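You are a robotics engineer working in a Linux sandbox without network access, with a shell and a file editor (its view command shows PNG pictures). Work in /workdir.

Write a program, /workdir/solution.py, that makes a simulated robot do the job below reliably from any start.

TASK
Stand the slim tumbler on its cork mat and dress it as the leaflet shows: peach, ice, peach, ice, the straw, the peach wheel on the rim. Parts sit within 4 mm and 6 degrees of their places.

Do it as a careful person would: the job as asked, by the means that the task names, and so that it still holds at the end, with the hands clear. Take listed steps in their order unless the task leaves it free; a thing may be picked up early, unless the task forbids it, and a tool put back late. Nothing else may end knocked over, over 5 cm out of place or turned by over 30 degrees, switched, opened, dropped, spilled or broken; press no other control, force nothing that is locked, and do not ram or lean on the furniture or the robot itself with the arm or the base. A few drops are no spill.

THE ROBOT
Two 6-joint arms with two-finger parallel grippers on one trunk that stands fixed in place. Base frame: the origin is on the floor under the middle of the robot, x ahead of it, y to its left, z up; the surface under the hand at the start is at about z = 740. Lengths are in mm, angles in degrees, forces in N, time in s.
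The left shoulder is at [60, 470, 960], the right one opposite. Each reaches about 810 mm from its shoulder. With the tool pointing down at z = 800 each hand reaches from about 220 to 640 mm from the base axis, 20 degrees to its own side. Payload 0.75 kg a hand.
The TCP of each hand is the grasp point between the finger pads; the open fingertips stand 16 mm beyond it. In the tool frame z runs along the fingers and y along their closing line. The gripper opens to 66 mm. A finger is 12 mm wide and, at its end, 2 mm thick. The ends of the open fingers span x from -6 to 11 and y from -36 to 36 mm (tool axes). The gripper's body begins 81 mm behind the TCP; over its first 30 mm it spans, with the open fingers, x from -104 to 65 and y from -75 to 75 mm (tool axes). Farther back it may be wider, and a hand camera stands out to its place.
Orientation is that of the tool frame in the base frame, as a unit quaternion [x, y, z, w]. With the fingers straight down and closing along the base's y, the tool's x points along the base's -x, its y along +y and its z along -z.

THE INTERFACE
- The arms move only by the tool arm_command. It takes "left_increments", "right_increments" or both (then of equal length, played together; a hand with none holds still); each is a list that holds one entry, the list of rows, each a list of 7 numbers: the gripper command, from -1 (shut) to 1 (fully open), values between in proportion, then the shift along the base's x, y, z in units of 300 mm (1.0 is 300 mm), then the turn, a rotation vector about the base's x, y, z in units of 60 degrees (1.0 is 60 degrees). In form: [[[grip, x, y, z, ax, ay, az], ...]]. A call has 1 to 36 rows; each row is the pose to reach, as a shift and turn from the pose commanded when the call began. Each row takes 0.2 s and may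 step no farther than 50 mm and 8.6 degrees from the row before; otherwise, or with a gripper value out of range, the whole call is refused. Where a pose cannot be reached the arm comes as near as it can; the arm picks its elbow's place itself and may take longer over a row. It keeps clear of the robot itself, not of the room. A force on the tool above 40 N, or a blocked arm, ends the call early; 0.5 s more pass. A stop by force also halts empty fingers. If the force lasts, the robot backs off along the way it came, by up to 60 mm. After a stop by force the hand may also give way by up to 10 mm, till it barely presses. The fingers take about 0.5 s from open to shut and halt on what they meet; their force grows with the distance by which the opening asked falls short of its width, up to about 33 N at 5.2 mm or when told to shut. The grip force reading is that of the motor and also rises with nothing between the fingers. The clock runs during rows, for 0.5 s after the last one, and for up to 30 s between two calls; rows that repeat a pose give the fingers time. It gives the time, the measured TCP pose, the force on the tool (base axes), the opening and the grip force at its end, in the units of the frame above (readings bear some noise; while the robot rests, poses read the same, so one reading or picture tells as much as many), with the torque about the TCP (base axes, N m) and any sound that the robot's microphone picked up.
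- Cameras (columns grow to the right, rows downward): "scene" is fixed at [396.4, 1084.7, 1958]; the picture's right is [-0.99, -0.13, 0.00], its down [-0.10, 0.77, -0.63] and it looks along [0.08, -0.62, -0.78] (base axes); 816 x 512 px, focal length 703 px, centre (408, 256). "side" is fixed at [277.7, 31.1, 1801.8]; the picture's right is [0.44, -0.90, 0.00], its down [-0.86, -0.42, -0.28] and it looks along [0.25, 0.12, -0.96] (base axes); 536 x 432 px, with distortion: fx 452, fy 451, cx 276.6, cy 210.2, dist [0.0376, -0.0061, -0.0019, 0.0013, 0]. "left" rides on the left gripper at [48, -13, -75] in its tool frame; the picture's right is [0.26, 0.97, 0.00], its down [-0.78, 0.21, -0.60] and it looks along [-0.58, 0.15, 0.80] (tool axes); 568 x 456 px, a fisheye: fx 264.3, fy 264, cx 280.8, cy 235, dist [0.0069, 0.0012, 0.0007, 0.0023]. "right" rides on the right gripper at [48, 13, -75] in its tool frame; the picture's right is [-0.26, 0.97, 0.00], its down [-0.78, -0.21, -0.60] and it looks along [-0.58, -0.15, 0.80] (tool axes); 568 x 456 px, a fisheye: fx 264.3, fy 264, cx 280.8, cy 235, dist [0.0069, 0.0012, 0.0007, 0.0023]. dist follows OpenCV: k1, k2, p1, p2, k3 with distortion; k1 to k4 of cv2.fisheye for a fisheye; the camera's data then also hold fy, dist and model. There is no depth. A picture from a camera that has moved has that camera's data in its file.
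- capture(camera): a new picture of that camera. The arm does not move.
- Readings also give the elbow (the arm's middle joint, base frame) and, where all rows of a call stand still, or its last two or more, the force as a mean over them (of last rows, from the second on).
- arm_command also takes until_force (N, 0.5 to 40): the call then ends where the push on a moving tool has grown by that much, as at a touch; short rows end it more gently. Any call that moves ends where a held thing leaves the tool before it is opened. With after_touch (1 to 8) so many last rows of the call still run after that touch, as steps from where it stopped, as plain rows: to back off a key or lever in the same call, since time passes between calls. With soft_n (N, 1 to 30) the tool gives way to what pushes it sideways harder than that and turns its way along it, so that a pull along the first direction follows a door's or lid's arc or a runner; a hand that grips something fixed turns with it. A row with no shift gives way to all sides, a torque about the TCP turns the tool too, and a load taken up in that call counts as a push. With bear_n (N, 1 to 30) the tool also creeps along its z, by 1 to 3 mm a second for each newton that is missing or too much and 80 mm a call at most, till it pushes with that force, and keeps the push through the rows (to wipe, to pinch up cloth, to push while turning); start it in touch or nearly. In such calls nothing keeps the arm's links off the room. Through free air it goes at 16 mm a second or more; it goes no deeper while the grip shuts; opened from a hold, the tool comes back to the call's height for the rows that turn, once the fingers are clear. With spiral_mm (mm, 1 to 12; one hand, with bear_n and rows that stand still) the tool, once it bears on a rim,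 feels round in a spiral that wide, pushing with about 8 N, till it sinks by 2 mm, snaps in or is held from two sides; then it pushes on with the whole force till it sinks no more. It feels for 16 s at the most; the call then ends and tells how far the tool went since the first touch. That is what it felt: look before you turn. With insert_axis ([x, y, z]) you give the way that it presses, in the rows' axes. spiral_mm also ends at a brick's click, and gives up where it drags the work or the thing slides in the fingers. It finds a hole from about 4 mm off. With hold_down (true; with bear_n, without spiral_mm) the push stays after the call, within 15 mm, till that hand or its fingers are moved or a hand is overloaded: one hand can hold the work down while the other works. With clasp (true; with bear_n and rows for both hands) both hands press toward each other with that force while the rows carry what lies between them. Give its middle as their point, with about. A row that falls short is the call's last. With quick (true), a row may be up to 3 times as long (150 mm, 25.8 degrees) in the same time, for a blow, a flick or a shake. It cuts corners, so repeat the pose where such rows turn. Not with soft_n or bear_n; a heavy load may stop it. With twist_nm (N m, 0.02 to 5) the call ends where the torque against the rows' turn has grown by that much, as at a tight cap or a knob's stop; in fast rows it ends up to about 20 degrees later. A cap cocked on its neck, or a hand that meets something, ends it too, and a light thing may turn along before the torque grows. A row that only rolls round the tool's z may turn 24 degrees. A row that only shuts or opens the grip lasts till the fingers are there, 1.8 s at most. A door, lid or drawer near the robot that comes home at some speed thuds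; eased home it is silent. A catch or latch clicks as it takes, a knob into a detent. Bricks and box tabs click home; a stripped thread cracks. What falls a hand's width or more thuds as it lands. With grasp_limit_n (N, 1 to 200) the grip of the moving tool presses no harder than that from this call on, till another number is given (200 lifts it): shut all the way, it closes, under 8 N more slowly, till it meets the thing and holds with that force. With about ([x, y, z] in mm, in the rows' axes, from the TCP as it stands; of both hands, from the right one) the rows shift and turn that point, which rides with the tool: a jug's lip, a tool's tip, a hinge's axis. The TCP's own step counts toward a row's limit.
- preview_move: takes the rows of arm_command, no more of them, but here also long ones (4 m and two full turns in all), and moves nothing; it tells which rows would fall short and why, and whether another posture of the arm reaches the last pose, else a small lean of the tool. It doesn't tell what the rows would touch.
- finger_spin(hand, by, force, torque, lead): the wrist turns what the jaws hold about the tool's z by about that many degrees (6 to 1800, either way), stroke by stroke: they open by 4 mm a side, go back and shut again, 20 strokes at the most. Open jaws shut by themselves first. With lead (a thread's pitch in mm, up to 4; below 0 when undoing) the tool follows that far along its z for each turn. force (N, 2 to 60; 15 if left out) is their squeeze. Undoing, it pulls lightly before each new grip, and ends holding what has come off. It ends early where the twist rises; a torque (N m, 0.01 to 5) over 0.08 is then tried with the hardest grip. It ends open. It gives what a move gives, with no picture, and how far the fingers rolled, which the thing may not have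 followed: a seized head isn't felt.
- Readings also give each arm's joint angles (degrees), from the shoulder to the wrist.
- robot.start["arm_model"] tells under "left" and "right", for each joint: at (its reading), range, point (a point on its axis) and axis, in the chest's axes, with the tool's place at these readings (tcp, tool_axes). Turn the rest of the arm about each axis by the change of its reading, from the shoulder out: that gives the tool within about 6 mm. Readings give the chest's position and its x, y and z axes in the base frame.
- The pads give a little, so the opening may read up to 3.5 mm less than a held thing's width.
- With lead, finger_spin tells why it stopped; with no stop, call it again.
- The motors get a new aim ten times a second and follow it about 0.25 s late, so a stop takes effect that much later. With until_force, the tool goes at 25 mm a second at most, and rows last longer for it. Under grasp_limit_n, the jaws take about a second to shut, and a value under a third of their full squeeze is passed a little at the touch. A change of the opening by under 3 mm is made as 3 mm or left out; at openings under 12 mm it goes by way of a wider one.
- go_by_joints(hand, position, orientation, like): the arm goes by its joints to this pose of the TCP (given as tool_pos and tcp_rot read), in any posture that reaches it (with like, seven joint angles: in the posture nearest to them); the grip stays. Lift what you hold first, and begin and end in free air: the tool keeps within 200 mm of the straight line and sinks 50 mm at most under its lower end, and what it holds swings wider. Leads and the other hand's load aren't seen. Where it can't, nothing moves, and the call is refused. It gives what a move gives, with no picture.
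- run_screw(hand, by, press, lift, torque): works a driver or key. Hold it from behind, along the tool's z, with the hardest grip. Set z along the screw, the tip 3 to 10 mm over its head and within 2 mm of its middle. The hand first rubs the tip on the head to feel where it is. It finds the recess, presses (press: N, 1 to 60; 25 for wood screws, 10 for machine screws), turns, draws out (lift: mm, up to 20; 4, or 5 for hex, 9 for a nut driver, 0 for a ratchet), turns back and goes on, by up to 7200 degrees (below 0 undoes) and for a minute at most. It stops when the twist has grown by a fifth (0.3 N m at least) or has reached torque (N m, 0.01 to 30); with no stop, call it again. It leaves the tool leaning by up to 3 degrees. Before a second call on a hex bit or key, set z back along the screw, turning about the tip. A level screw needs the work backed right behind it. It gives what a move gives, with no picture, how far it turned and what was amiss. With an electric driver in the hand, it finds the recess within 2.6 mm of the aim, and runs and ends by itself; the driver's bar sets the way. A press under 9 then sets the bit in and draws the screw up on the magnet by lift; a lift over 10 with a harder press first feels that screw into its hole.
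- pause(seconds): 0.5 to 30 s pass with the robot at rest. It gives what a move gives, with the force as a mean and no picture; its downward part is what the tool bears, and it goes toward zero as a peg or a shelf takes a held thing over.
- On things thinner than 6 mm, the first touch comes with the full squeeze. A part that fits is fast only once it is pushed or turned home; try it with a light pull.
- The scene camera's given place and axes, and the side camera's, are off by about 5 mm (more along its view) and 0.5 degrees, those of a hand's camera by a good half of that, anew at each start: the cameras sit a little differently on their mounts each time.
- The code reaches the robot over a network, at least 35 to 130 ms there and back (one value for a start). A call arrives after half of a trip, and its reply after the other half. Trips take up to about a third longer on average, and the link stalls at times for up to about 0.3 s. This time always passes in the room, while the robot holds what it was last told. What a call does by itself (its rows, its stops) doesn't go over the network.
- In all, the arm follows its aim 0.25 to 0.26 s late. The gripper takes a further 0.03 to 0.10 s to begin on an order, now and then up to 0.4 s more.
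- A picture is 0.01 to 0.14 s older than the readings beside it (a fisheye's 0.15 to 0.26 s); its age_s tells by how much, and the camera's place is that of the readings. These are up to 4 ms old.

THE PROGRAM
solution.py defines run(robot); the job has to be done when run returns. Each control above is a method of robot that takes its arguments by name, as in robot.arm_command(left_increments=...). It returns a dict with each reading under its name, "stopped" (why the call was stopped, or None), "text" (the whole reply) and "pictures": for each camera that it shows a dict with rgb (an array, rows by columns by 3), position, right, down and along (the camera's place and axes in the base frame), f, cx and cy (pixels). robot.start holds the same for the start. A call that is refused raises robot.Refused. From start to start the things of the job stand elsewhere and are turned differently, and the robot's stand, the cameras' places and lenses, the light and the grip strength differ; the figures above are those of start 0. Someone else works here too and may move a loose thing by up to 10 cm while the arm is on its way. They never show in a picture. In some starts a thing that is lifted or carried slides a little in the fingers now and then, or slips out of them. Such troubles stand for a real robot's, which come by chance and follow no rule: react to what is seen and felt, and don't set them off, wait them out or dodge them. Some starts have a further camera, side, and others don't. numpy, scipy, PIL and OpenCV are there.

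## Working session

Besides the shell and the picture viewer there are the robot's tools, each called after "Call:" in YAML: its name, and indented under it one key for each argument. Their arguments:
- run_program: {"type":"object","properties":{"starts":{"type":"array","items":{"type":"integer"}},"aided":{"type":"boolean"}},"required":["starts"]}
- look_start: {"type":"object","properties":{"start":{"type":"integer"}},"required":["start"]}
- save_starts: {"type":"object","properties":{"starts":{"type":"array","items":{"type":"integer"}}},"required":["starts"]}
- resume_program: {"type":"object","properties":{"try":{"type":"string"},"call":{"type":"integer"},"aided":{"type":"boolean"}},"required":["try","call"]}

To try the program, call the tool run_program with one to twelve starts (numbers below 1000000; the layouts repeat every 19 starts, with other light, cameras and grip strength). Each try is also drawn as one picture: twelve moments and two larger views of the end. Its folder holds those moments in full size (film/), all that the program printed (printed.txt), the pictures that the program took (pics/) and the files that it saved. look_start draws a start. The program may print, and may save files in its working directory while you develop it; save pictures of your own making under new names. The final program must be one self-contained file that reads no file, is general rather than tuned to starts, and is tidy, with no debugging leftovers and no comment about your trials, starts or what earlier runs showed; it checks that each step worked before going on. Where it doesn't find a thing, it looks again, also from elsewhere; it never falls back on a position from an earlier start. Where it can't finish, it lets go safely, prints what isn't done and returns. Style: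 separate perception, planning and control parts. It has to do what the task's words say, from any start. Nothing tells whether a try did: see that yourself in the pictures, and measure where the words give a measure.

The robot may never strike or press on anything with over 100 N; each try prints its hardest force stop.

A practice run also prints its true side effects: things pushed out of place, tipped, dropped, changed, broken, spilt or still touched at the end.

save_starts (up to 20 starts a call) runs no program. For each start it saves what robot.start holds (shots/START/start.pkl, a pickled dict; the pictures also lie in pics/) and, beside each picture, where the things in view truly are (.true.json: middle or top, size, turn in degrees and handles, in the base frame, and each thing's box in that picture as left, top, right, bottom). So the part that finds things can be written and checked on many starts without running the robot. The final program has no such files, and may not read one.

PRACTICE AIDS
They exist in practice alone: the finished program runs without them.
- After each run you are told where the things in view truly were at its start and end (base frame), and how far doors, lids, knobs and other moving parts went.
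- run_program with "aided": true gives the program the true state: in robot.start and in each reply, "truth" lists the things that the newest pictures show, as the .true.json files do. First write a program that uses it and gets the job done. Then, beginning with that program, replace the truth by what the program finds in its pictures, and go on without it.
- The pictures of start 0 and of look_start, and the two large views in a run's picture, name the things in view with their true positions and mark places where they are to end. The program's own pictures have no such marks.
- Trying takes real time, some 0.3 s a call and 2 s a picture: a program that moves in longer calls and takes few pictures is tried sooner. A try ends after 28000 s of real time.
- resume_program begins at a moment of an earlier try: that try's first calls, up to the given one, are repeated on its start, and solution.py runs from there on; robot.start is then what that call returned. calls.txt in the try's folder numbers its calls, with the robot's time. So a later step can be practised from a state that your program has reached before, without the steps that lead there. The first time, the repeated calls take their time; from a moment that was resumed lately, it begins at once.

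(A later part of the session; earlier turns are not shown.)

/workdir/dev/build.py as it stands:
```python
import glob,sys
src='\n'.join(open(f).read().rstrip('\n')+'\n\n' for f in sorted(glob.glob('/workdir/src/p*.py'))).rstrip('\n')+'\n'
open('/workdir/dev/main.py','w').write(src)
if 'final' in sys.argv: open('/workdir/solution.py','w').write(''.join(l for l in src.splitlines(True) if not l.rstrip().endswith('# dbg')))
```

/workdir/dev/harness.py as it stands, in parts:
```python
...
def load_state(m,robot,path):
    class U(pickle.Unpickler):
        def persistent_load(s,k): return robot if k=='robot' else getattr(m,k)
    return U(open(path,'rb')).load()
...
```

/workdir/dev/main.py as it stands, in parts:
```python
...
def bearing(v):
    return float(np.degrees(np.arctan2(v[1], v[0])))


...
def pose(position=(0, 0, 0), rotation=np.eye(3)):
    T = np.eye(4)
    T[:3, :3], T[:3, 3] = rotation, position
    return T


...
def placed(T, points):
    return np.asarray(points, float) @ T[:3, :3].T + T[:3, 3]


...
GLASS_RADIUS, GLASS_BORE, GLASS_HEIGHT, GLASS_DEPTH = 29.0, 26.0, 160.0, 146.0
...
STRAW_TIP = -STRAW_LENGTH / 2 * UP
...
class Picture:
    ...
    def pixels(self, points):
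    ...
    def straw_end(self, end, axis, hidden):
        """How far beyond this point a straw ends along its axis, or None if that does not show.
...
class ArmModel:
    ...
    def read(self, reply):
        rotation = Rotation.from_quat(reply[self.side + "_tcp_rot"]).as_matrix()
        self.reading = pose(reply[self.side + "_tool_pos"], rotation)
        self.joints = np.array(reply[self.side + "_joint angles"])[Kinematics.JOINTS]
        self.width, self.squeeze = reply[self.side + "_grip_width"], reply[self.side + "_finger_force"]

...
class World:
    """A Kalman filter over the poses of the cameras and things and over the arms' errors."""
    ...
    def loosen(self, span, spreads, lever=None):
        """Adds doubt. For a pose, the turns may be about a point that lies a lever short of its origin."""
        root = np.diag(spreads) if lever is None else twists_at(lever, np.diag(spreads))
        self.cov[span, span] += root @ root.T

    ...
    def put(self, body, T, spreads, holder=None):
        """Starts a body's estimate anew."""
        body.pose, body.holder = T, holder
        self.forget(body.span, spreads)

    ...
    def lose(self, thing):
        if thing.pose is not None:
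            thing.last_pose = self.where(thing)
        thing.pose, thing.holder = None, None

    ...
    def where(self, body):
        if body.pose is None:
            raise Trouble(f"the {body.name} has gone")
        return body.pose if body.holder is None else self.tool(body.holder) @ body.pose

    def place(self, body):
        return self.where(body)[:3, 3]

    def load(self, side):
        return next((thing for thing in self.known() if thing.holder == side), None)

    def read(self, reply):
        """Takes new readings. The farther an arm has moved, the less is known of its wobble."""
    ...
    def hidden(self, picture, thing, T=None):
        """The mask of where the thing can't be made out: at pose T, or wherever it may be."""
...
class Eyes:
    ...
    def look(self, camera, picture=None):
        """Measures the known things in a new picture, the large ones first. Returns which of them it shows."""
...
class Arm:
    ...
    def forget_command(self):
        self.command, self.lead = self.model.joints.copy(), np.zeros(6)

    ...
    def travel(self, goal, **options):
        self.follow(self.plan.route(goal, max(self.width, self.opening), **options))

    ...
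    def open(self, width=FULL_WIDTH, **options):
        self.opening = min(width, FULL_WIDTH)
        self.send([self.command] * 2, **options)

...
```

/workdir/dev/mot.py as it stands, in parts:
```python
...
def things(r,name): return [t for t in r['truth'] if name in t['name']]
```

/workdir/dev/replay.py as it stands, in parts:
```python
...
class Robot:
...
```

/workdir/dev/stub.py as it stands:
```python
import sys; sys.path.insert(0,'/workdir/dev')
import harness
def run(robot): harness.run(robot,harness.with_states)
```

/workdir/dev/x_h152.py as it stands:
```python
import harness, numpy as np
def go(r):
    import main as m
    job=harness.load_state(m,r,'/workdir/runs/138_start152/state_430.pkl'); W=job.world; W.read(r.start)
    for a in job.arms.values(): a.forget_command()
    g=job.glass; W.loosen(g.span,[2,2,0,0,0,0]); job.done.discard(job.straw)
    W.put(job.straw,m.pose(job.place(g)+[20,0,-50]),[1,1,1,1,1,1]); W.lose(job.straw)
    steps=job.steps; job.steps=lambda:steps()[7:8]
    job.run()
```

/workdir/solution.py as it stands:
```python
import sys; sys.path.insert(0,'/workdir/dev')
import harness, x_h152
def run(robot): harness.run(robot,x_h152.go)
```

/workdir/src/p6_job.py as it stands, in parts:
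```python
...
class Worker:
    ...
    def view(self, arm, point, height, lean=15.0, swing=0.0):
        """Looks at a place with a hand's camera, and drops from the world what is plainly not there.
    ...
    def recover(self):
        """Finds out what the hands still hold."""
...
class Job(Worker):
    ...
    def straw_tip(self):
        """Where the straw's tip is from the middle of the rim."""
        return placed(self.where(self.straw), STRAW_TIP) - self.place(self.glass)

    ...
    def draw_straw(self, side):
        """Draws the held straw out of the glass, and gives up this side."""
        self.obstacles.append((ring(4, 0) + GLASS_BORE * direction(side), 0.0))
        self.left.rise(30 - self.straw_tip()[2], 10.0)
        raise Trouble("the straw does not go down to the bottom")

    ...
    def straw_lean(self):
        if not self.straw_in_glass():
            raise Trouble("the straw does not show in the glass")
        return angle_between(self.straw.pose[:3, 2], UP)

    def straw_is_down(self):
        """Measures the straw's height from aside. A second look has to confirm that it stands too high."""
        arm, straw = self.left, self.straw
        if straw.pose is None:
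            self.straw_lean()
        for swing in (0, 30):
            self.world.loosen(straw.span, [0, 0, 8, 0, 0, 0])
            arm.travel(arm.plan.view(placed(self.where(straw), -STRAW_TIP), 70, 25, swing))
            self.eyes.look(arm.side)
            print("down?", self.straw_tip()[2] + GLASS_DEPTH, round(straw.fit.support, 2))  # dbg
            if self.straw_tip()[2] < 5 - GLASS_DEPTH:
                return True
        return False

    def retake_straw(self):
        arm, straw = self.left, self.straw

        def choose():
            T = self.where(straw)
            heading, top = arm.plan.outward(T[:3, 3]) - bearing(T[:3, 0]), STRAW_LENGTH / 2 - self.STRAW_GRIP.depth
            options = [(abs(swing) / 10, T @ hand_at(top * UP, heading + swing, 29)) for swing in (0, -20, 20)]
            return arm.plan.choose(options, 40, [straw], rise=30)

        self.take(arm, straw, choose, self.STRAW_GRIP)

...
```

```bash
cd /workdir && grep -v "load straw\|prime" runs/140_start152/dbg.txt | cut -c1-64 | tr '\n' '|' | cut -c1-5200; python - <<'EOF'
import pickle,cv2,numpy as np,re
st,log=pickle.load(open('runs/140_start152/log.pkl','rb'))
ks=[int(m.group(1)) for m in re.finditer(r'\[(\d+)\] down',open('runs/140_start152/dbg.txt').read())]
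print(); print([(k,[t['centre'] for t in log[k-1][2]['truth'] if 'striped' in t['name']]) for k in ks])
cv2.imwrite('tmp/a.png',np.hstack([log[k-1][2]['pictures']['left']['rgb'][...,::-1] for k in ks]))
EOF
```

```text
[2] straw in glass 0.23 1.6 [ 22.9   1.  -51. ]|[2]   end left 1 7.25 3.5 2.8|[4] lean 1.5 0.08|[6] straw in glass 0.22 1.6 [ 22.9   0.2 -51. ]|[6]   end left 1 4.25 2.0 3.1|[8] lean 1.3 0.4|[11] straw in glass 0.23 1.6 [ 22.9   0.2 -51. ]|[13]   end left 1 7.25 2.7 2.1|[13] lean 3.0 0.51|[15]   end left 1 13.75 9.6 3.3|[18]   end left 1 13.25 10.5 2.7|[22]   end left 1 12.75 10.7 2.3|[26]   end left 1 12.75 11.4 1.9|[28] pinch 5.85 6.7 0.1|[30] pinch 5.85 5.6 0.3|[33] pinch 5.8 5.6 0.3|[36] pinch 5.8 5.6 0.6|[43] took straw off [ 1.4  0.9 -1.3] width 5.6|[44] stand -2 -22 0|[64] straw in glass 0.23 0.9 [ 23.  -0. -51.]|[64]   end left 1 -3.25 -1.6 3.1|[66]   end left 1 9.25 2.8 0.7|[66] lean 2.2 0.54|[69] straw in glass 0.22 0.9 [ 23.    0.8 -51. ]|[69]   end left 1 -6.25 -3.1 3.3|[71]   end left 1 9.25 2.9 0.7|[71] lean 2.1 0.62|[73]   end left 1 2.75 1.6 5.4|[73] down? 5.467132170075615 0.65|[75]   end left 1 -2.75 -1.7 5.4|[75] down? 6.259812985881467 0.7|[77]   end left 1 0.25 0.2 4.3|[80]   end left 1 -0.25 -0.2 3.4|[83]   end left 1 0.25 0.2 2.8|[85]   end left 1 0.25 0.2 2.4|[87] pinch 5.85 5.6 1.1|[93] pinch 5.8 5.6 1.2|[97] took straw off [-0.1  0.2  0.9] width 5.6|[99] Trying again, as the straw does not go down to the bottom.|[100] gap 160.0 [ 9.6  6.1  9.8  7.  41.6]|[115]   straw 16.0 16.5 slid -0.0 1.12|[119]   straw 27.5 27.1 slid 0.3 1.12|[122]   straw 39.0 37.5 slid 0.2 1.12|[124]   straw 50.5 51.3 slid 0.1 1.12|[126]   straw 62.0 61.3 slid 0.3 1.12|[128]   straw 73.5 63.9 slid 8.4 1.12|[129] Trying again, as the straw does not go down to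 the bottom.|[130] gap 188.0 [11.6  2.4  8.   6.6 41.7  5.2]|[152]   straw 16.0 14.7 slid 0.3 1.04|[156]   straw 27.5 25.9 slid 1.1 1.04|[159]   straw 39.0 36.4 slid 1.3 1.04|[161]   straw 50.5 47.6 slid 1.1 1.04|[163]   straw 62.0 60.9 slid 1.3 1.04|[165]   straw 73.5 72.1 slid 1.4 1.04|[167]   straw 85.0 84.2 slid 1.4 1.04|[169]   straw 96.5 95.9 slid 1.4 1.04|[171]   straw 108.0 105.4 slid 1.4 1.04|[173]   straw 119.5 117.3 slid 2.1 1.04|[175]   straw 131.0 128.8 slid 2.3 1.04|[177]   straw 142.5 141.2 slid 1.6 1.04|[179]   straw 150.0 147.8 slid 1.5 1.04|[179] stand 188 -22 10|[195] straw in glass 0.26 1.5 [-21.1  -6.  -51. ]|[197] lean 0.7 0.65|[200] straw in glass 0.27 1.2 [-21.2  -5.5 -51. ]|[202]   end left 1 2.25 0.7 0.8|[202] lean 0.5 0.51|[204]   end left 1 -1.25 -0.8 5.6|[204] down? -1.1691813723250561 0.74|

[(73, [[607.0, 238.0, 862.0]]), (75, [[607.0, 238.0, 862.0]]), (204, [[567.0, 233.0, 854.0]])]
```

View /workdir/tmp/a.png

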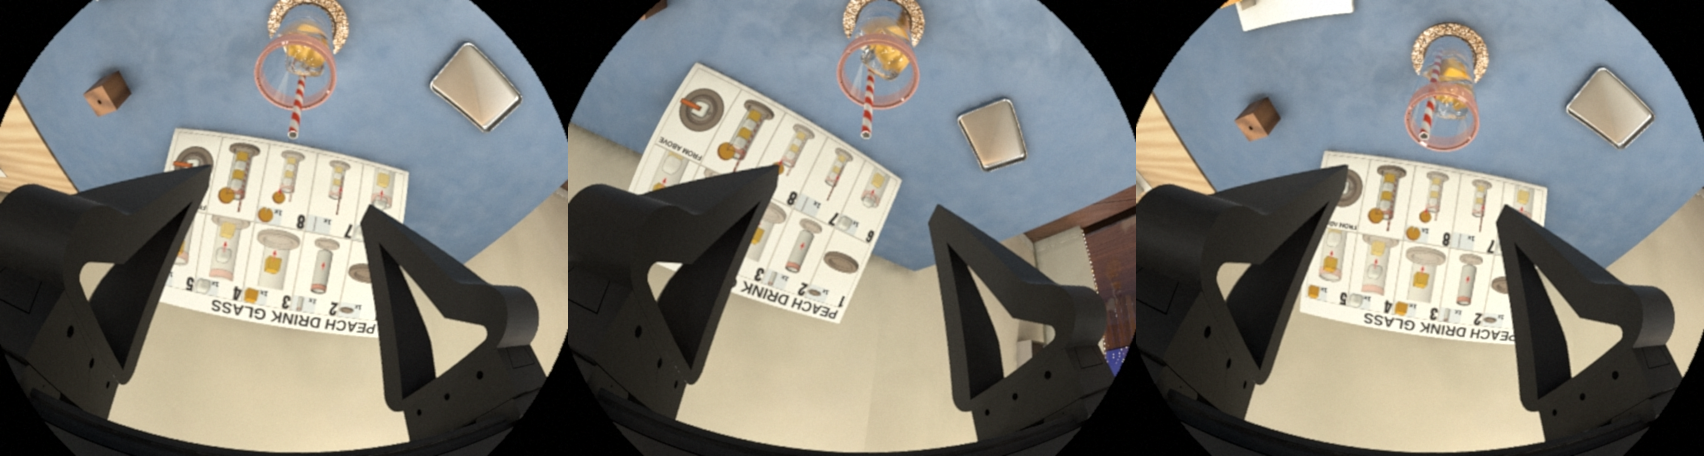

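```bash
cd /workdir && cat >> dev/x_h152.py <<'EOF'
def views(r):
    import main as m
    job=harness.load_state(m,r,'/workdir/runs/138_start152/state_430.pkl'); W=job.world; W.read(r.start)
    for a in job.arms.values(): a.forget_command()
    g=job.glass; s=job.straw; arm=job.left; W.loosen(g.span,[2,2,0,0,0,0])
    W.put(s,m.pose(job.place(g)+[20,0,-50]),[1,1,1,1,1,1]); W.lose(s)
    for h,lean in ((70,25),(60,35),(50,42)):
        print('lean',round(job.straw_lean(),1),end=' ')
        for swing in (0,30):
            W.loosen(s.span,[0,0,8,0,0,0])
            arm.travel(arm.plan.view(m.placed(job.where(s),-m.STRAW_TIP),h,lean,swing)); job.eyes.look('left')
            print((h,lean,swing),round(job.straw_tip()[2]+146,1),end=' ')
        print([t['centre'] for t in r.log[-1][2]['truth'] if 'striped' in t['name']])
EOF
sed -i 's/x_h152.go/x_h152.views/' solution.py
```

```text
(no output)
```

Call:
resume_program:
  try: "137_start152"
  call: 706
  aided: true

```text
start 152: the program ran to its end; ended at 790 s after 24 calls; force stops 0; side effects: none; picture: runs/141_start152/film.png
truly, at the start (base frame, mm): rimmed cork mat middle [588.0, 239.0, 745.0], turned -75.0 degrees; slim sugared tumbler middle [538.0, 382.0, 820.0], turned -92.0 degrees; peach piece middle [418.0, 125.0, 764.0], turned -91.0 degrees; ice block middle [678.0, 501.0, 760.0], turned -112.0 degrees; peach piece middle [456.0, 69.0, 764.0], turned -111.0 degrees; ice block middle [647.0, 450.0, 760.0], turned -126.0 degrees; peach wheel middle [418.0, 17.0, 786.0], turned -103.0 degrees; striped straw middle [611.0, -86.0, 841.0], turned -90.0 degrees; garnish board middle [430.0, 65.0, 761.0], turned -103.0 degrees; wooden straw stand middle [609.0, -84.0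, 765.0], turned -90.0 degrees; steel ice pan middle [665.0, 475.0, 746.0], turned -120.0 degrees
truly, at the end (base frame, mm): rimmed cork mat middle [588.0, 239.0, 745.0], turned -75.0 degrees; slim sugared tumbler middle [587.0, 238.0, 825.0], turned -105.0 degrees; ice block middle [586.0, 244.0, 863.0], turned -105.0 degrees; ice block middle [588.0, 232.0, 804.0], turned 86.0 degrees; peach wheel middle [418.0, 17.0, 786.0], turned -103.0 degrees; striped straw middle [607.0, 239.0, 870.0], turned 10.0 degrees; garnish board middle [430.0, 65.0, 761.0], turned -103.0 degrees; peach cube middle [349.0, -549.0, 753.0], turned -105.0 degrees; cocktail cherry middle [396.0, -561.0, 753.0], turned -78.0 degrees; square fruit dish middle [366.0, -579.0, 746.0], turned -105.0 degrees; peach cube middle [383.0, -609.0, 753.0], turned -87.0 degrees; leaflet middle [874.0, 166.0, 873.0], turned -107.0 degrees; steel ice pan middle [665.0, 475.0, 746.0], turned -120.0 degrees; wooden straw stand middle [609.0, -84.0, 765.0], turned -90.0 degrees
lean 1.6 (70, 25, 0) 0.0 (70, 25, 30) 3.1 [[607.0, 239.0, 870.0]]
lean 1.5 (60, 35, 0) 16.7 (60, 35, 30) 10.1 [[607.0, 239.0, 870.0]]
lean 1.5 (50, 42, 0) 12.3 (50, 42, 30) 9.6 [[607.0, 239.0, 870.0]]
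calls 24 pics 12 cpu 7
```

```bash
cd /workdir && cut -c1-70 runs/141_start152/dbg.txt | tr '\n' '|'; cat > dev/o_h.py <<'EOF'
import sys; sys.path.insert(0,'/workdir/dev')
import replay, harness, x_h152, numpy as np, cv2
m,(st,log)=replay.load(141,cur=True); r=replay.Robot(st,log); r.log=log; m.print=lambda *a,**k:None
ls=harness.load_state
def ls2(*a): j=ls(*a); r.world=j.world; r.last=st; return j
harness.load_state=ls2
orig=m.World.measure; ims=[]
def meas(w,pic,thing,*a,**k):
    if thing.kind is not m.STRAW: return orig(w,pic,thing,*a,**k)
    T=w.where(thing); top=m.placed(T,-m.STRAW_TIP); pic.pose=w.where(w.cameras[pic.camera])
    b=pic.straw_end(top,T[:3,2],w.hidden(pic,thing,T)); uv0=pic.pixels(m.placed(T,np.outer(np.arange(95,40,-10),m.UP)))
    res=orig(w,pic,thing,*a,**k); T=w.where(thing); uv=pic.pixels(m.placed(T,np.outer(np.arange(95,40,-10),m.UP)))
    print('\n',r.k,res,'beyond',b,'sup',round(thing.fit.support,2),'v2',round(thing.fit.values@thing.fit.values,1),'top',(m.placed(T,-m.STRAW_TIP)-w.place(w.things['glass'])).round(1),end='')
    im=log[r.k-1][2]['pictures']['left']['rgb'][...,::-1].copy(); im=cv2.resize(im,None,fx=2,fy=2,interpolation=cv2.INTER_CUBIC)
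    for p in uv0: cv2.circle(im,tuple((p*2+.5).astype(int)),2,(255,0,0),-1)
    for p in uv: cv2.circle(im,tuple((p*2+.5).astype(int)),2,(0,255,0),-1)
    c=(uv0[1]*2).astype(int); im=cv2.copyMakeBorder(im,120,120,120,120,0); ims.append(im[c[1]:c[1]+240,c[0]:c[0]+240])
    return res
m.World.measure=meas
try: x_h152.views(r)
except replay.End: pass
cv2.imwrite('tmp/a.png',np.vstack([np.hstack(ims[i:i+4]) for i in range(0,12,4)]))
EOF
python dev/o_h.py
```

```text
[2] straw in glass 0.24 1.6 [ 22.9   1.  -51. ]|[2]   end left 1 10.25 4.8 2.7|[4] lean 1.6 0.39|[8]   end left 1 16.25 10.0 6.3|[10] straw in glass 0.24 1.6 [ 22.9   0.2 -51. ]|[10]   end left 1 8.25 4.1 2.9|[12] lean 1.5 0.14|[14]   end left 1 6.75 5.5 7.3|[16]   end left 1 3.75 2.9 7.3|[18] straw in glass 0.24 1.6 [ 22.9   0.2 -51. ]|[18]   end left 1 8.25 4.3 2.9|[20] lean 1.5 0.09|[22]   end left 1 2.25 2.0 8.4|[24]   end left 1 11.25 9.8 8.4|
 2 True beyond 2.25 sup 0.67 v2 0.6 top [24.   3.2 44. ]
 4 None beyond 2.75 sup 0.39 v2 36.5 top [23.9  3.3 44. ]lean 1.6 
 6 None beyond 3.25 sup 0.48 v2 19.3 top [23.9  3.4 44. ](70, 25, 0) 0.0 
 8 True beyond 5.75 sup 0.54 v2 1.9 top [23.3  3.5 47. ](70, 25, 30) 3.1 [[607.0, 239.0, 870.0]]

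 10 True beyond 3.25 sup 0.57 v2 0.4 top [24.8  2.8 44. ]
 12 None beyond None sup 0.14 v2 4.0 top [24.8  2.8 44. ]lean 1.5 
 14 True beyond 15.75 sup 0.82 v2 20.5 top [21.4  2.  60.7](60, 35, 0) 16.7 
 16 True beyond -5.75 sup 0.71 v2 4.3 top [20.5  2.2 54.1](60, 35, 30) 10.1 [[607.0, 239.0, 870.0]]

 18 True beyond 3.75 sup 0.55 v2 0.4 top [24.9  2.7 44. ]
 20 None beyond None sup 0.09 v2 6.2 top [24.9  2.7 44. ]lean 1.5 
 22 True beyond 10.75 sup 0.87 v2 21.5 top [20.9  1.9 56.3](50, 42, 0) 12.3 
 24 True beyond 0.25 sup 0.79 v2 4.8 top [19.9  2.2 53.5](50, 42, 30) 9.6 [[607.0, 239.0, 870.0]]
```

View /workdir/tmp/a.png

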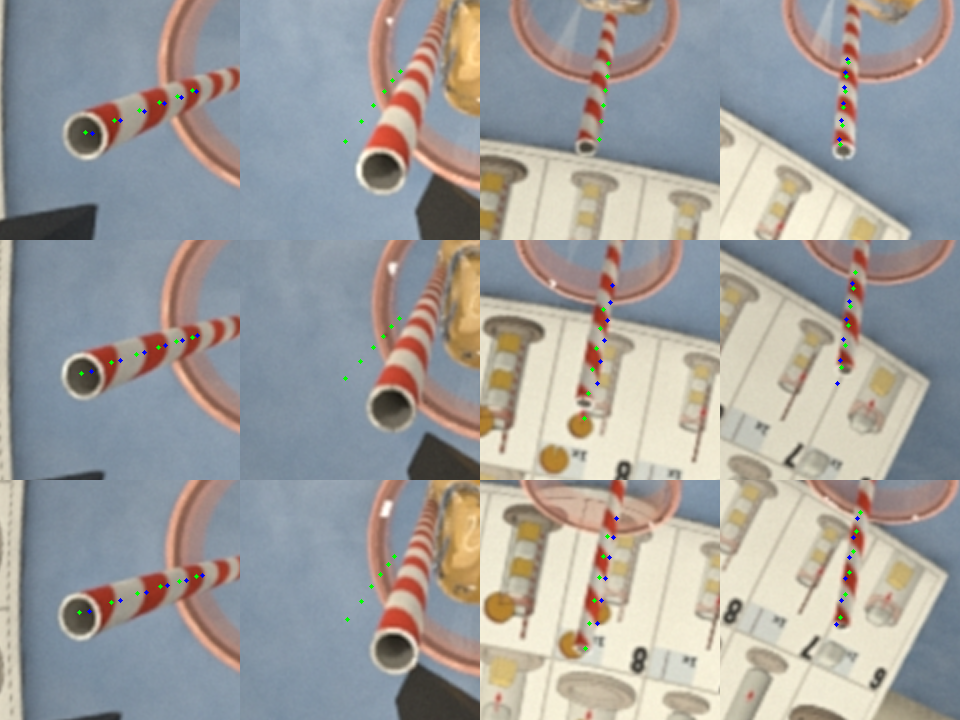

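```bash
cd /workdir && python - <<'EOF'
import sys; sys.path.insert(0,'dev'); from ed import *
s=open(p6).read(); a=s.index('    def straw_is_down(self):'); b=s.index('    def retake_straw(self):')
s=s[:a]+'''    def straw_is_down(self):
        """Measures the straw's height from aside. Further looks have to confirm that it stands too high."""
        arm, straw = self.left, self.straw
        if straw.pose is None:
            self.straw_lean()
        for swing in (0, 30, -30):
            self.world.loosen(straw.span, [0, 0, 8, 1.2, 1.2, 0])
            arm.travel(arm.plan.view(placed(self.where(straw), -STRAW_TIP), 60, 30, swing))
            seen = self.eyes.look(arm.side)[straw]
            down = self.straw_tip()[2] < 5 - GLASS_DEPTH
            print("down?", seen, round(self.straw_tip()[2] + GLASS_DEPTH, 1), round(straw.fit.support, 2))  # dbg
            if seen and down:
                break
        return down

'''+s[b:]
open(p6,'w').write(s)
EOF
python dev/build.py; cat >> dev/x_h152.py <<'EOF'
def check(r):
    import main as m
    job=harness.load_state(m,r,'/workdir/runs/138_start152/state_430.pkl'); W=job.world; W.read(r.start)
    for a in job.arms.values(): a.forget_command()
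    g=job.glass; s=job.straw; arm=job.left; W.loosen(g.span,[2,2,0,0,0,0])
    W.put(s,m.pose(job.place(g)+[20,0,-50]),[1,1,1,1,1,1]); W.lose(s)
    for _ in range(2): print('lean',round(job.straw_lean(),1),job.straw_is_down(),job.straw_tip())
    job.retake_straw()
    try: job.draw_straw(m.bearing(job.straw_tip()))
    except m.Trouble: job.recover()
    print(job.straw_tip(),[t['centre'] for t in r.log[-1][2]['truth'] if 'striped' in t['name']])
EOF
sed -i 's/x_h152.views/x_h152.check/' solution.py
```

```text
(no output)
```

Call:
resume_program:
  try: "137_start152"
  call: 706
  aided: true

```text
start 152: the program ran to its end; ended at 821 s after 62 calls; force stops 0; side effects: pg straw is still touched; picture: runs/142_start152/film.png
truly, at the start (base frame, mm): rimmed cork mat middle [588.0, 239.0, 745.0], turned -75.0 degrees; slim sugared tumbler middle [538.0, 382.0, 820.0], turned -92.0 degrees; peach piece middle [418.0, 125.0, 764.0], turned -91.0 degrees; ice block middle [678.0, 501.0, 760.0], turned -112.0 degrees; peach piece middle [456.0, 69.0, 764.0], turned -111.0 degrees; ice block middle [647.0, 450.0, 760.0], turned -126.0 degrees; peach wheel middle [418.0, 17.0, 786.0], turned -103.0 degrees; striped straw middle [611.0, -86.0, 841.0], turned -90.0 degrees; garnish board middle [430.0, 65.0, 761.0], turned -103.0 degrees; wooden straw stand middle [609.0, -84.0, 765.0], turned -90.0 degrees; steel ice pan middle [665.0, 475.0, 746.0], turned -120.0 degrees
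truly, at the end (base frame, mm): rimmed cork mat middle [588.0, 239.0, 745.0], turned -75.0 degrees; slim sugared tumbler middle [587.0, 238.0, 825.0], turned -105.0 degrees; peach piece middle [584.0, 243.0, 831.0], turned -126.0 degrees; ice block middle [587.0, 244.0, 863.0], turned -105.0 degrees; ice block middle [588.0, 232.0, 804.0], turned 87.0 degrees; peach wheel middle [418.0, 17.0, 786.0], turned -103.0 degrees; striped straw middle [602.0, 243.0, 1031.0], turned 13.0 degrees; peach cube middle [349.0, -549.0, 753.0], turned -105.0 degrees; cocktail cherry middle [396.0, -561.0, 753.0], turned -78.0 degrees; square fruit dish middle [366.0, -579.0, 746.0], turned -105.0 degrees; peach cube middle [383.0, -609.0, 753.0], turned -87.0 degrees; leaflet middle [874.0, 166.0, 873.0], turned -107.0 degrees; wooden straw stand middle [609.0, -84.0, 765.0], turned -90.0 degrees
lean 1.5 False [  27.7   -0.8 -133.1]
lean 1.6 True [  23.2    1.9 -141.2]
[19.3  2.  30.7] [[602.0, 243.0, 1031.0]]
calls 62 pics 14 cpu 7
```

```bash
cd /workdir && grep -E "down|took|pinch" runs/142_start152/dbg.txt | cut -c1-70 | tr '\n' '|'
```

```text
[6] down? True 5.5 0.77|[8] down? True 9.6 0.71|[10] down? True 12.9 0.73|[16] down? True 4.8 0.64|[32] pinch 5.85 6.7 0.0|[34] pinch 5.85 5.6 0.1|[37] pinch 5.8 5.6 0.5|[52] pinch 5.8 5.6 0.1|[59] took straw off [-0.2 -0.2  0.6] width 5.6|
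```

```bash
cd /workdir && python - <<'EOF'
import sys; sys.path.insert(0,'dev'); from ed import *
s=open(p6).read(); a=s.index('    def straw_is_down(self):'); b=s.index('    def retake_straw(self):')
s=s[:a]+'''    def straw_is_down(self):
        """Measures the straw's height from both sides. If it seems to stand too high, that is measured again."""
        arm, straw = self.left, self.straw
        if straw.pose is None:
            self.straw_lean()
        for swings in ((-35, 35), (20, -20)):
            for swing in swings:
                self.world.loosen(straw.span, [0, 0, 6, 2, 2, 0] if swing == swings[0] else [0, 0, 2, 0.5, 0.5, 0])
                arm.travel(arm.plan.view(placed(self.where(straw), -STRAW_TIP), 60, 30, swing))
                self.eyes.look(arm.side)
                print("down?", round(self.straw_tip()[2] + GLASS_DEPTH, 1), round(straw.fit.support, 2))  # dbg
            if self.straw_tip()[2] < 5 - GLASS_DEPTH:
                return True
        return False

'''+s[b:]
open(p6,'w').write(s)
EOF
python dev/build.py; python - <<'EOF'
s=open('/workdir/dev/x_h152.py').read(); a=s.index("    job.retake_straw()")
open('/workdir/dev/x_h152.py','w').write(s[:a].replace("for _ in range(2): print('lean'","for _ in range(3): print('lean'"))
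EOF
```

```text
(no output)
```

Call:
resume_program:
  try: "137_start152"
  call: 706
  aided: true

```text
start 152: the program ran to its end; ended at 818 s after 36 calls; force stops 0; side effects: none; picture: runs/143_start152/film.png
truly, at the start (base frame, mm): rimmed cork mat middle [588.0, 239.0, 745.0], turned -75.0 degrees; slim sugared tumbler middle [538.0, 382.0, 820.0], turned -92.0 degrees; peach piece middle [418.0, 125.0, 764.0], turned -91.0 degrees; ice block middle [678.0, 501.0, 760.0], turned -112.0 degrees; peach piece middle [456.0, 69.0, 764.0], turned -111.0 degrees; ice block middle [647.0, 450.0, 760.0], turned -126.0 degrees; peach wheel middle [418.0, 17.0, 786.0], turned -103.0 degrees; striped straw middle [611.0, -86.0, 841.0], turned -90.0 degrees; garnish board middle [430.0, 65.0, 761.0], turned -103.0 degrees; wooden straw stand middle [609.0, -84.0, 765.0], turned -90.0 degrees; steel ice pan middle [665.0, 475.0, 746.0], turned -120.0 degrees
truly, at the end (base frame, mm): rimmed cork mat middle [588.0, 239.0, 745.0], turned -75.0 degrees; slim sugared tumbler middle [587.0, 238.0, 825.0], turned -105.0 degrees; ice block middle [586.0, 244.0, 863.0], turned -105.0 degrees; ice block middle [588.0, 232.0, 804.0], turned 86.0 degrees; peach wheel middle [418.0, 17.0, 786.0], turned -103.0 degrees; striped straw middle [607.0, 239.0, 870.0], turned 10.0 degrees; peach cube middle [349.0, -549.0, 753.0], turned -105.0 degrees; cocktail cherry middle [396.0, -561.0, 753.0], turned -78.0 degrees; steel ice pan middle [665.0, 475.0, 746.0], turned -120.0 degrees; leaflet middle [874.0, 166.0, 873.0], turned -107.0 degrees; square fruit dish middle [366.0, -579.0, 746.0], turned -105.0 degrees; garnish board middle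 [430.0, 65.0, 761.0], turned -103.0 degrees; peach cube middle [383.0, -609.0, 753.0], turned -87.0 degrees; wooden straw stand middle [609.0, -84.0, 765.0], turned -90.0 degrees
lean 1.4 False [  26.6   -1.1 -131.5]
lean 1.8 False [  26.6   -1.7 -131.5]
lean 1.8 False [  26.2   -1.7 -131.5]
calls 36 pics 18 cpu 10
```

```bash
cd /workdir && grep -E "down|took|pinch" runs/143_start152/dbg.txt | cut -c1-70 | tr '\n' '|'
```

```text
[6] down? 4.3 0.71|[8] down? 11.4 0.76|[10] down? 13.4 0.77|[12] down? 14.5 0.81|[18] down? 4.2 0.84|[20] down? 11.3 0.67|[22] down? 13.6 0.73|[24] down? 14.5 0.81|[30] down? 4.2 0.88|[32] down? 11.1 0.76|[34] down? 13.4 0.73|[36] down? 14.5 0.82|
```

```bash
cd /workdir && cp dev/stub.py solution.py
```

```text
(no output)
```

Call:
run_program:
  starts: [146,150,152,99,108,125]
  aided: true

```text
start 146: the program ran to its end; ended at 680 s after 532 calls; force stops 0; side effects: none; picture: runs/144_start146/film.png
truly, at the start (base frame, mm): rimmed cork mat middle [545.0, 230.0, 745.0], turned -102.0 degrees; slim sugared tumbler middle [651.0, 373.0, 820.0], turned -78.0 degrees; peach piece middle [421.0, 115.0, 764.0], turned -111.0 degrees; ice block middle [672.0, 588.0, 760.0], turned -81.0 degrees; peach piece middle [438.0, 50.0, 764.0], turned -131.0 degrees; ice block middle [672.0, 529.0, 760.0], turned -95.0 degrees; peach wheel middle [384.0, 13.0, 786.0], turned -123.0 degrees; striped straw middle [499.0, -150.0, 841.0], turned -106.0 degrees; garnish board middle [412.0, 55.0, 761.0], turned -123.0 degrees; wooden straw stand middle [497.0, -148.0, 765.0], turned -106.0 degrees
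truly, at the end (base frame, mm): rimmed cork mat middle [545.0, 230.0, 745.0], turned -102.0 degrees; slim sugared tumbler middle [544.0, 229.0, 825.0], turned -95.0 degrees; peach piece middle [538.0, 229.0, 834.0], turned -116.0 degrees; ice block middle [538.0, 228.0, 865.0], turned -119.0 degrees; peach piece middle [546.0, 231.0, 773.0], turned 151.0 degrees; ice block middle [551.0, 230.0, 802.0], turned -17.0 degrees; peach wheel middle [530.0, 252.0, 909.0], turned -58.0 degrees; striped straw middle [555.0, 209.0, 854.0], turned -37.0 degrees; wooden straw stand middle [497.0, -148.0, 765.0], turned -106.0 degrees; peach cube middle [349.0, -549.0, 753.0], turned -105.0 degrees; cocktail cherry middle [396.0, -561.0, 753.0], turned -78.0 degrees; square fruit dish middle [366.0, -579.0, 746.0], turned -105.0 degrees; peach cube middle [383.0, -609.0, 753.0], turned -87.0 degrees; steel ice pan middle [674.0, 560.0, 746.0], turned -89.0 degrees
  STOP stopped in row 4 (left hand): the held thing left the tool; the commanded pose is now the measured one
[94] Trying again, as the left arm was stopped: stopped in row 4 (left hand): the held thing left the tool; the commanded pose is now the measured one.
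  STOP stopped in row 4 (left hand): the held thing left the tool; the commanded pose is now the measured one
[116] Trying again, as the left arm was stopped: stopped in row 4 (left hand): the held thing left the tool; the commanded pose is now the measured one.
  STOP stopped in row 4 (left hand): the held thing left the tool; the commanded pose is now the measured one
[144] Trying again, as the left arm was stopped: stopped in row 4 (left hand): the held thing left the tool; the commanded pose is now the measured one.
calls 532 pics 140 cpu 52

start 150: the program ran to its end; ended at 609 s after 466 calls; force stops 0; side effects: none; picture: runs/144_start150/film.png
truly, at the start (base frame, mm): rimmed cork mat middle [592.0, 258.0, 745.0], turned -115.0 degrees; slim sugared tumbler middle [490.0, 399.0, 820.0], turned -140.0 degrees; peach piece middle [500.0, 117.0, 764.0], turned -129.0 degrees; ice block middle [513.0, 605.0, 760.0], turned -83.0 degrees; peach piece middle [496.0, 49.0, 764.0], turned -149.0 degrees; ice block middle [512.0, 545.0, 760.0], turned -97.0 degrees; peach wheel middle [434.0, 31.0, 786.0], turned -141.0 degrees; striped straw middle [562.0, -190.0, 841.0], turned -134.0 degrees; garnish board middle [473.0, 63.0, 761.0], turned -141.0 degrees; steel ice pan middle [515.0, 577.0, 746.0], turned -91.0 degrees; wooden straw stand middle [562.0, -187.0, 765.0], turned -134.0 degrees
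truly, at the end (base frame, mm): rimmed cork mat middle [592.0, 258.0, 745.0], turned -116.0 degrees; slim sugared tumbler middle [590.0, 258.0, 825.0], turned -152.0 degrees; peach piece middle [596.0, 255.0, 832.0], turned -107.0 degrees; ice block middle [585.0, 254.0, 861.0], turned 145.0 degrees; peach piece middle [594.0, 259.0, 773.0], turned -169.0 degrees; ice block middle [594.0, 262.0, 802.0], turned -131.0 degrees; peach wheel middle [614.0, 246.0, 909.0], turned 155.0 degrees; striped straw middle [571.0, 268.0, 854.0], turned -21.0 degrees; steel ice pan middle [515.0, 577.0, 746.0], turned -91.0 degrees; wooden straw stand middle [561.0, -188.0, 765.0], turned -134.0 degrees; peach cube middle [349.0, -548.0, 753.0], turned -105.0 degrees; cocktail cherry middle [396.0, -561.0, 753.0], turned -78.0 degrees; square fruit dish middle [366.0, -579.0, 746.0], turned -105.0 degrees; peach cube middle [384.0, -609.0, 753.0], turned -87.0 degrees
calls 466 pics 113 cpu 37

start 152: the program ran to its end; ended at 685 s after 581 calls; force stops 0; side effects: none; picture: runs/144_start152/film.png
truly, at the start (base frame, mm): rimmed cork mat middle [588.0, 239.0, 745.0], turned -75.0 degrees; slim sugared tumbler middle [538.0, 382.0, 820.0], turned -92.0 degrees; peach piece middle [418.0, 125.0, 764.0], turned -91.0 degrees; ice block middle [678.0, 501.0, 760.0], turned -112.0 degrees; peach piece middle [456.0, 69.0, 764.0], turned -111.0 degrees; ice block middle [647.0, 450.0, 760.0], turned -126.0 degrees; peach wheel middle [418.0, 17.0, 786.0], turned -103.0 degrees; striped straw middle [611.0, -86.0, 841.0], turned -90.0 degrees; garnish board middle [430.0, 65.0, 761.0], turned -103.0 degrees; wooden straw stand middle [609.0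, -84.0, 765.0], turned -90.0 degrees; steel ice pan middle [665.0, 475.0, 746.0], turned -120.0 degrees
truly, at the end (base frame, mm): rimmed cork mat middle [588.0, 239.0, 745.0], turned -75.0 degrees; slim sugared tumbler middle [587.0, 238.0, 825.0], turned -105.0 degrees; peach piece middle [588.0, 244.0, 829.0], turned 87.0 degrees; ice block middle [589.0, 245.0, 859.0], turned -113.0 degrees; peach piece middle [593.0, 241.0, 773.0], turned -85.0 degrees; ice block middle [589.0, 231.0, 801.0], turned -152.0 degrees; peach wheel middle [612.0, 247.0, 909.0], turned 20.0 degrees; striped straw middle [569.0, 231.0, 854.0], turned 67.0 degrees; peach cube middle [349.0, -549.0, 753.0], turned -105.0 degrees; cocktail cherry middle [396.0, -561.0, 753.0], turned -78.0 degrees; square fruit dish middle [366.0, -579.0, 746.0], turned -105.0 degrees; peach cube middle [383.0, -609.0, 753.0], turned -87.0 degrees; steel ice pan middle [664.0, 478.0, 746.0], turned -122.0 degrees; wooden straw stand middle [609.0, -84.0, 765.0], turned -90.0 degrees
  STOP stopped in row 4 (left hand): the held thing left the tool; the commanded pose is now the measured one
[175] Trying again, as the left arm was stopped: stopped in row 4 (left hand): the held thing left the tool; the commanded pose is now the measured one.
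[202] Trying again, as the ice 2 is not where it was.
calls 581 pics 133 cpu 42

start 99: the program ran to its end; ended at 1267 s after 898 calls; force stops 0; side effects: none; picture: runs/144_start99/film.png
truly, at the start (base frame, mm): rimmed cork mat middle [574.0, 240.0, 745.0], turned -114.0 degrees; slim sugared tumbler middle [685.0, 383.0, 820.0], turned -123.0 degrees; peach piece middle [458.0, 144.0, 764.0], turned -99.0 degrees; ice block middle [592.0, 536.0, 760.0], turned -95.0 degrees; peach piece middle [489.0, 84.0, 764.0], turned -119.0 degrees; ice block middle [578.0, 478.0, 760.0], turned -109.0 degrees; peach wheel middle [444.0, 37.0, 786.0], turned -111.0 degrees; striped straw middle [574.0, -179.0, 841.0], turned -74.0 degrees; garnish board middle [462.0, 84.0, 761.0], turned -111.0 degrees; wooden straw stand middle [571.0, -178.0, 765.0], turned -74.0 degrees; steel ice pan middle [587.0, 508.0, 746.0], turned -103.0 degrees
truly, at the end (base frame, mm): rimmed cork mat middle [574.0, 240.0, 745.0], turned -114.0 degrees; slim sugared tumbler middle [574.0, 239.0, 825.0], turned -140.0 degrees; peach piece middle [569.0, 239.0, 773.0], turned -154.0 degrees; ice block middle [568.0, 239.0, 862.0], turned 22.0 degrees; peach piece middle [583.0, 238.0, 832.0], turned -5.0 degrees; ice block middle [571.0, 237.0, 803.0], turned 138.0 degrees; peach wheel middle [559.0, 216.0, 909.0], turned 59.0 degrees; striped straw middle [584.0, 256.0, 854.0], turned 107.0 degrees; steel ice pan middle [587.0, 508.0, 746.0], turned -103.0 degrees; wooden straw stand middle [570.0, -177.0, 765.0], turned -74.0 degrees; peach cube middle [349.0, -549.0, 753.0], turned -105.0 degrees; cocktail cherry middle [396.0, -561.0, 753.0],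 turned -78.0 degrees; square fruit dish middle [366.0, -579.0, 746.0], turned -105.0 degrees; peach cube middle [383.0, -609.0, 753.0], turned -87.0 degrees
[29] slid? glass 0.0 [0. 0. 0. 0. 0. 0.]
[33] slid? glass 0.0 [0. 0. 0. 0. 0. 0.]
[49] Trying again, as the glass is not in the middle of its mat.
  STOP stopped in row 11 (left hand): the held thing left the tool; the commanded pose is now the measured one
[286] Trying again, as the left arm was stopped: stopped in row 11 (left hand): the held thing left the tool; the commanded pose is now the measured one.
[504] Trying again, as the glass has gone.
calls 898 pics 239 cpu 91

start 108: the program ran to its end; ended at 518 s after 394 calls; force stops 0; side effects: none; picture: runs/144_start108/film.png
truly, at the start (base frame, mm): rimmed cork mat middle [545.0, 230.0, 745.0], turned -102.0 degrees; slim sugared tumbler middle [650.0, 373.0, 820.0], turned -78.0 degrees; peach piece middle [421.0, 115.0, 764.0], turned -111.0 degrees; ice block middle [672.0, 588.0, 760.0], turned -81.0 degrees; peach piece middle [438.0, 50.0, 764.0], turned -131.0 degrees; ice block middle [672.0, 529.0, 760.0], turned -95.0 degrees; peach wheel middle [384.0, 13.0, 786.0], turned -123.0 degrees; striped straw middle [499.0, -150.0, 841.0], turned -106.0 degrees; wooden straw stand middle [497.0, -148.0, 765.0], turned -106.0 degrees; garnish board middle [412.0, 55.0, 761.0], turned -123.0 degrees; steel ice pan middle [674.0, 560.0, 746.0], turned -89.0 degrees
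truly, at the end (base frame, mm): rimmed cork mat middle [545.0, 230.0, 745.0], turned -102.0 degrees; slim sugared tumbler middle [544.0, 230.0, 825.0], turned -95.0 degrees; peach piece middle [545.0, 237.0, 831.0], turned -104.0 degrees; ice block middle [546.0, 237.0, 862.0], turned -102.0 degrees; peach piece middle [545.0, 232.0, 773.0], turned -9.0 degrees; ice block middle [542.0, 224.0, 804.0], turned 44.0 degrees; peach wheel middle [570.0, 223.0, 909.0], turned -15.0 degrees; striped straw middle [525.0, 235.0, 854.0], turned -27.0 degrees; wooden straw stand middle [498.0, -148.0, 765.0], turned -106.0 degrees; peach cube middle [349.0, -548.0, 753.0], turned -105.0 degrees; cocktail cherry middle [396.0, -561.0, 753.0], turned -78.0 degrees; square fruit dish middle [366.0, -579.0, 746.0], turned -105.0 degrees; peach cube middle [384.0, -609.0, 753.0], turned -87.0 degrees; steel ice pan middle [674.0, 560.0, 746.0], turned -89.0 degrees
calls 394 pics 113 cpu 39

start 125: the program ran to its end; ended at 866 s after 659 calls; force stops 0; side effects: none; picture: runs/144_start125/film.png
truly, at the start (base frame, mm): rimmed cork mat middle [547.0, 252.0, 745.0], turned -104.0 degrees; slim sugared tumbler middle [663.0, 375.0, 820.0], turned -128.0 degrees; peach piece middle [472.0, 116.0, 764.0], turned -128.0 degrees; ice block middle [604.0, 519.0, 760.0], turned -92.0 degrees; peach piece middle [470.0, 49.0, 764.0], turned -148.0 degrees; ice block middle [593.0, 461.0, 760.0], turned -106.0 degrees; peach wheel middle [408.0, 29.0, 786.0], turned -140.0 degrees; striped straw middle [555.0, -102.0, 841.0], turned -113.0 degrees; garnish board middle [446.0, 62.0, 761.0], turned -140.0 degrees; wooden straw stand middle [553.0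, -100.0, 765.0], turned -113.0 degrees; steel ice pan middle [601.0, 491.0, 746.0], turned -100.0 degrees
truly, at the end (base frame, mm): rimmed cork mat middle [547.0, 252.0, 745.0], turned -104.0 degrees; slim sugared tumbler middle [546.0, 252.0, 825.0], turned -142.0 degrees; peach piece middle [542.0, 247.0, 832.0], turned -120.0 degrees; ice block middle [542.0, 248.0, 863.0], turned -108.0 degrees; peach piece middle [545.0, 255.0, 773.0], turned 146.0 degrees; ice block middle [549.0, 248.0, 803.0], turned -138.0 degrees; peach wheel middle [533.0, 228.0, 909.0], turned 62.0 degrees; striped straw middle [556.0, 271.0, 854.0], turned -178.0 degrees; peach cube middle [349.0, -549.0, 753.0], turned -105.0 degrees; steel ice pan middle [601.0, 491.0, 746.0], turned -100.0 degrees; cocktail cherry middle [396.0, -561.0, 753.0], turned -78.0 degrees; square fruit dish middle [366.0, -579.0, 746.0], turned -105.0 degrees; peach cube middle [383.0, -609.0, 753.0], turned -87.0 degrees; wooden straw stand middle [553.0, -100.0, 765.0], turned -113.0 degrees
[392] Trying again, as the glass is not where it was.
[529] Trying again, as the wheel is not where it was.
calls 659 pics 177 cpu 70
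```

```bash
cd /workdir && for s in 146 150 152 99 108 125; do echo == $s; grep -E "centre|Try|down|\] lean|took (straw|wheel)|offside|straw 16" runs/144_start$s/dbg.txt | sed -E 's/([0-9]\.[0-9])[0-9]+/\1/g' | cut -c1-60 | tr '\n' '|' | cut -c1-1500; echo; done
```

```text
== 146
[94] Trying again, as the left arm was stopped: stopped in r|[116] Trying again, as the left arm was stopped: stopped in |[144] Trying again, as the left arm was stopped: stopped in |[257] centre? 2.1 across -33.6|[294] took straw off [1.7 0.2 0.5] width 5.8|[329] took straw off [ 2.5  0.8 -0.2] width 5.4|[349]   straw 16.0 14.9 slid 0.1 1.0|[396] lean 2.8 0.4|[433] took straw off [0.6 0.1 1.4] width 5.8|[452] lean 1.0 0.3|[457] lean 1.8 0.4|[459] down? -2.2 0.6|[461] down? -0.7 0.7|[461] offside 111.6 7.0|[484] took wheel off [ 0.7 -1.  -0.3] width 9.6|[528] lean 1.1 0.4|[528] offside 2.4 7.0|

== 150
[199] centre? 2.3 across -10.4|[267] took straw off [-0.6  0.5 -0.6] width 5.5|[316] took straw off [0.1 0.7 1.4] width 5.5|[339]   straw 16.0 16.0 slid -0.0 1.0|[389] lean 1.7 0.5|[394] lean 1.6 0.4|[396] down? 0.3 0.7|[398] down? -0.4 0.6|[398] offside 98.9 7.0|[422] took wheel off [-1.4 -0.7 -1.5] width 9.8|[462] lean 1.4 0.5|[462] offside 1.0 7.0|

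== 152
[175] Trying again, as the left arm was stopped: stopped in |[202] Trying again, as the ice 2 is not where it was.|[252] centre? 2.2 across 35.6|[301] took straw off [ 2.8 -0.1  1. ] width 5.6|[352] took straw off [-3.4  0.1 -1.4] width 5.6|[370]   straw 16.0 14.1 slid 0.2 1.0|[421] lean 3.3 0.2|[469] took straw off [-2.2 -1.5 -1.2] width 5.6|[503] lean 1.5 0.4|[508] lean 1.8 0.3|[510] down? -1.6 0.7|[512] down? -1.2 0.7|[512] offside 147.4 7.0|[537] took wheel off [-0.9  1.  -0.2] width 9.5|[577] lean 1.0 0.6|[577] offside 3.2 7.0|

== 99
[49] Trying again, as the glass is not in the middle of its |[286] Trying again, as the left arm was stopped: stopped in |[342] centre? 0.5 across -51.5|[368] took straw off [-0.2 -1.3  0.1] width 5.7|[399] took straw off [0.8 0.1 0.3] width 5.6|[428]   straw 16.0 15.3 slid -0.2 0.6|[476] lean 2.1 0.4|[481] lean 3.1 0.6|[498] took straw off [ 0.4 -1.5  0.1] width 5.7|[504] Trying again, as the glass has gone.|[511] lean 2.1 0.4|[515] lean 2.0 0.4|[520] lean 2.0 0.4|[522] down? 1.3 0.7|[524] down? 0.1 0.5|[524] offside 65.2 7.0|[540] took wheel off [0.1 0.5 1.2] width 9.5|[587] lean 11.0 0.5|[591] lean 11.3 0.6|[608] took straw off [ 1.8 -0.1  0.6] width 5.6|[629] lean 9.0 0.4|[651] took straw off [ 0.2 -0.5 -1. ] width 5.7|[671] lean 0.2 0.4|[676] lean 6.8 0.6|[691] took straw off [ 0.4 -0.3  0.6] width 5.8|[713] lean 8.9 0.5|[722] lean 9.0 0.5|[738] took straw off [-0.3 -0.3 -2.3] width 5.7|[761] lean 8.4 0.5|[806] took straw off [-0.3  0.1  1.3] width 5.6|[830] lean 0.2 0.3|[835] lean 0.4 0.3|[835] offside 60.7 7.0|[835] offside 60.7 7.0|[855] took wheel off [-0.1 -0.2  0.4] width 9.6|[894] lean 0.3 0.4|[894] offside 6.0 10.0|

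== 108
[196] centre? 1.8 across 9.8|[218] took straw off [ 0.3 -0.6  0.3] width 5.6|[253] took straw off [-1.  -0.1  0.3] width 5.6|[272]   straw 16.0 16.4 slid 0.1 1.0|[318] lean 0.4 0.5|[323] lean 0.2 0.5|[325] down? -0.4 0.5|[327] down? -0.5 0.8|[327] offside 110.9 7.0|[349] took wheel off [-0.3  1.  -0.8] width 9.6|[390] lean 0.5 0.5|[390] offside 0.6 7.0|

== 125
[198] centre? 0.8 across 55.6|[224] took straw off [-0.6  0.2  1. ] width 5.6|[251] took straw off [-0.9 -0.7 -1.4] width 5.6|[271]   straw 16.0 15.7 slid -0.1 0.9|[316] lean 0.3 0.4|[321] lean 0.3 0.4|[323] down? -0.7 0.8|[325] down? -0.8 0.7|[325] offside 25.2 7.0|[352] took wheel off [-1.3 -0.8  0.4] width 9.6|[390] lean 9.2 0.6|[392] Trying again, as the glass is not where it was.|[398] lean 12.4 0.9|[402] lean 12.7 0.7|[422] took straw off [-0.  -1.1 -0.9] width 5.6|[440] lean 2.5 0.5|[457] took straw off [ 2.2 -0.1 -0.5] width 5.6|[477] lean 1.7 0.5|[482] lean 1.5 0.4|[482] offside 23.1 7.0|[482] offside 23.1 7.0|[524] took wheel off [-1.1 -1.   1.2] width 10.6|[529] Trying again, as the wheel is not where it was.|[533] lean 6.5 0.6|[537] lean 11.8 0.8|[559] took straw off [-1.3  0.6  0.5] width 5.6|[580] lean 0.5 0.5|[585] lean 0.4 0.5|[587] offside 31.6 7.0|[587] offside 31.6 7.0|[610] took wheel off [ 0.3 -1.   0.8] width 9.6|[655] lean 0.5 0.4|[655] offside 0.2 7.0|
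```

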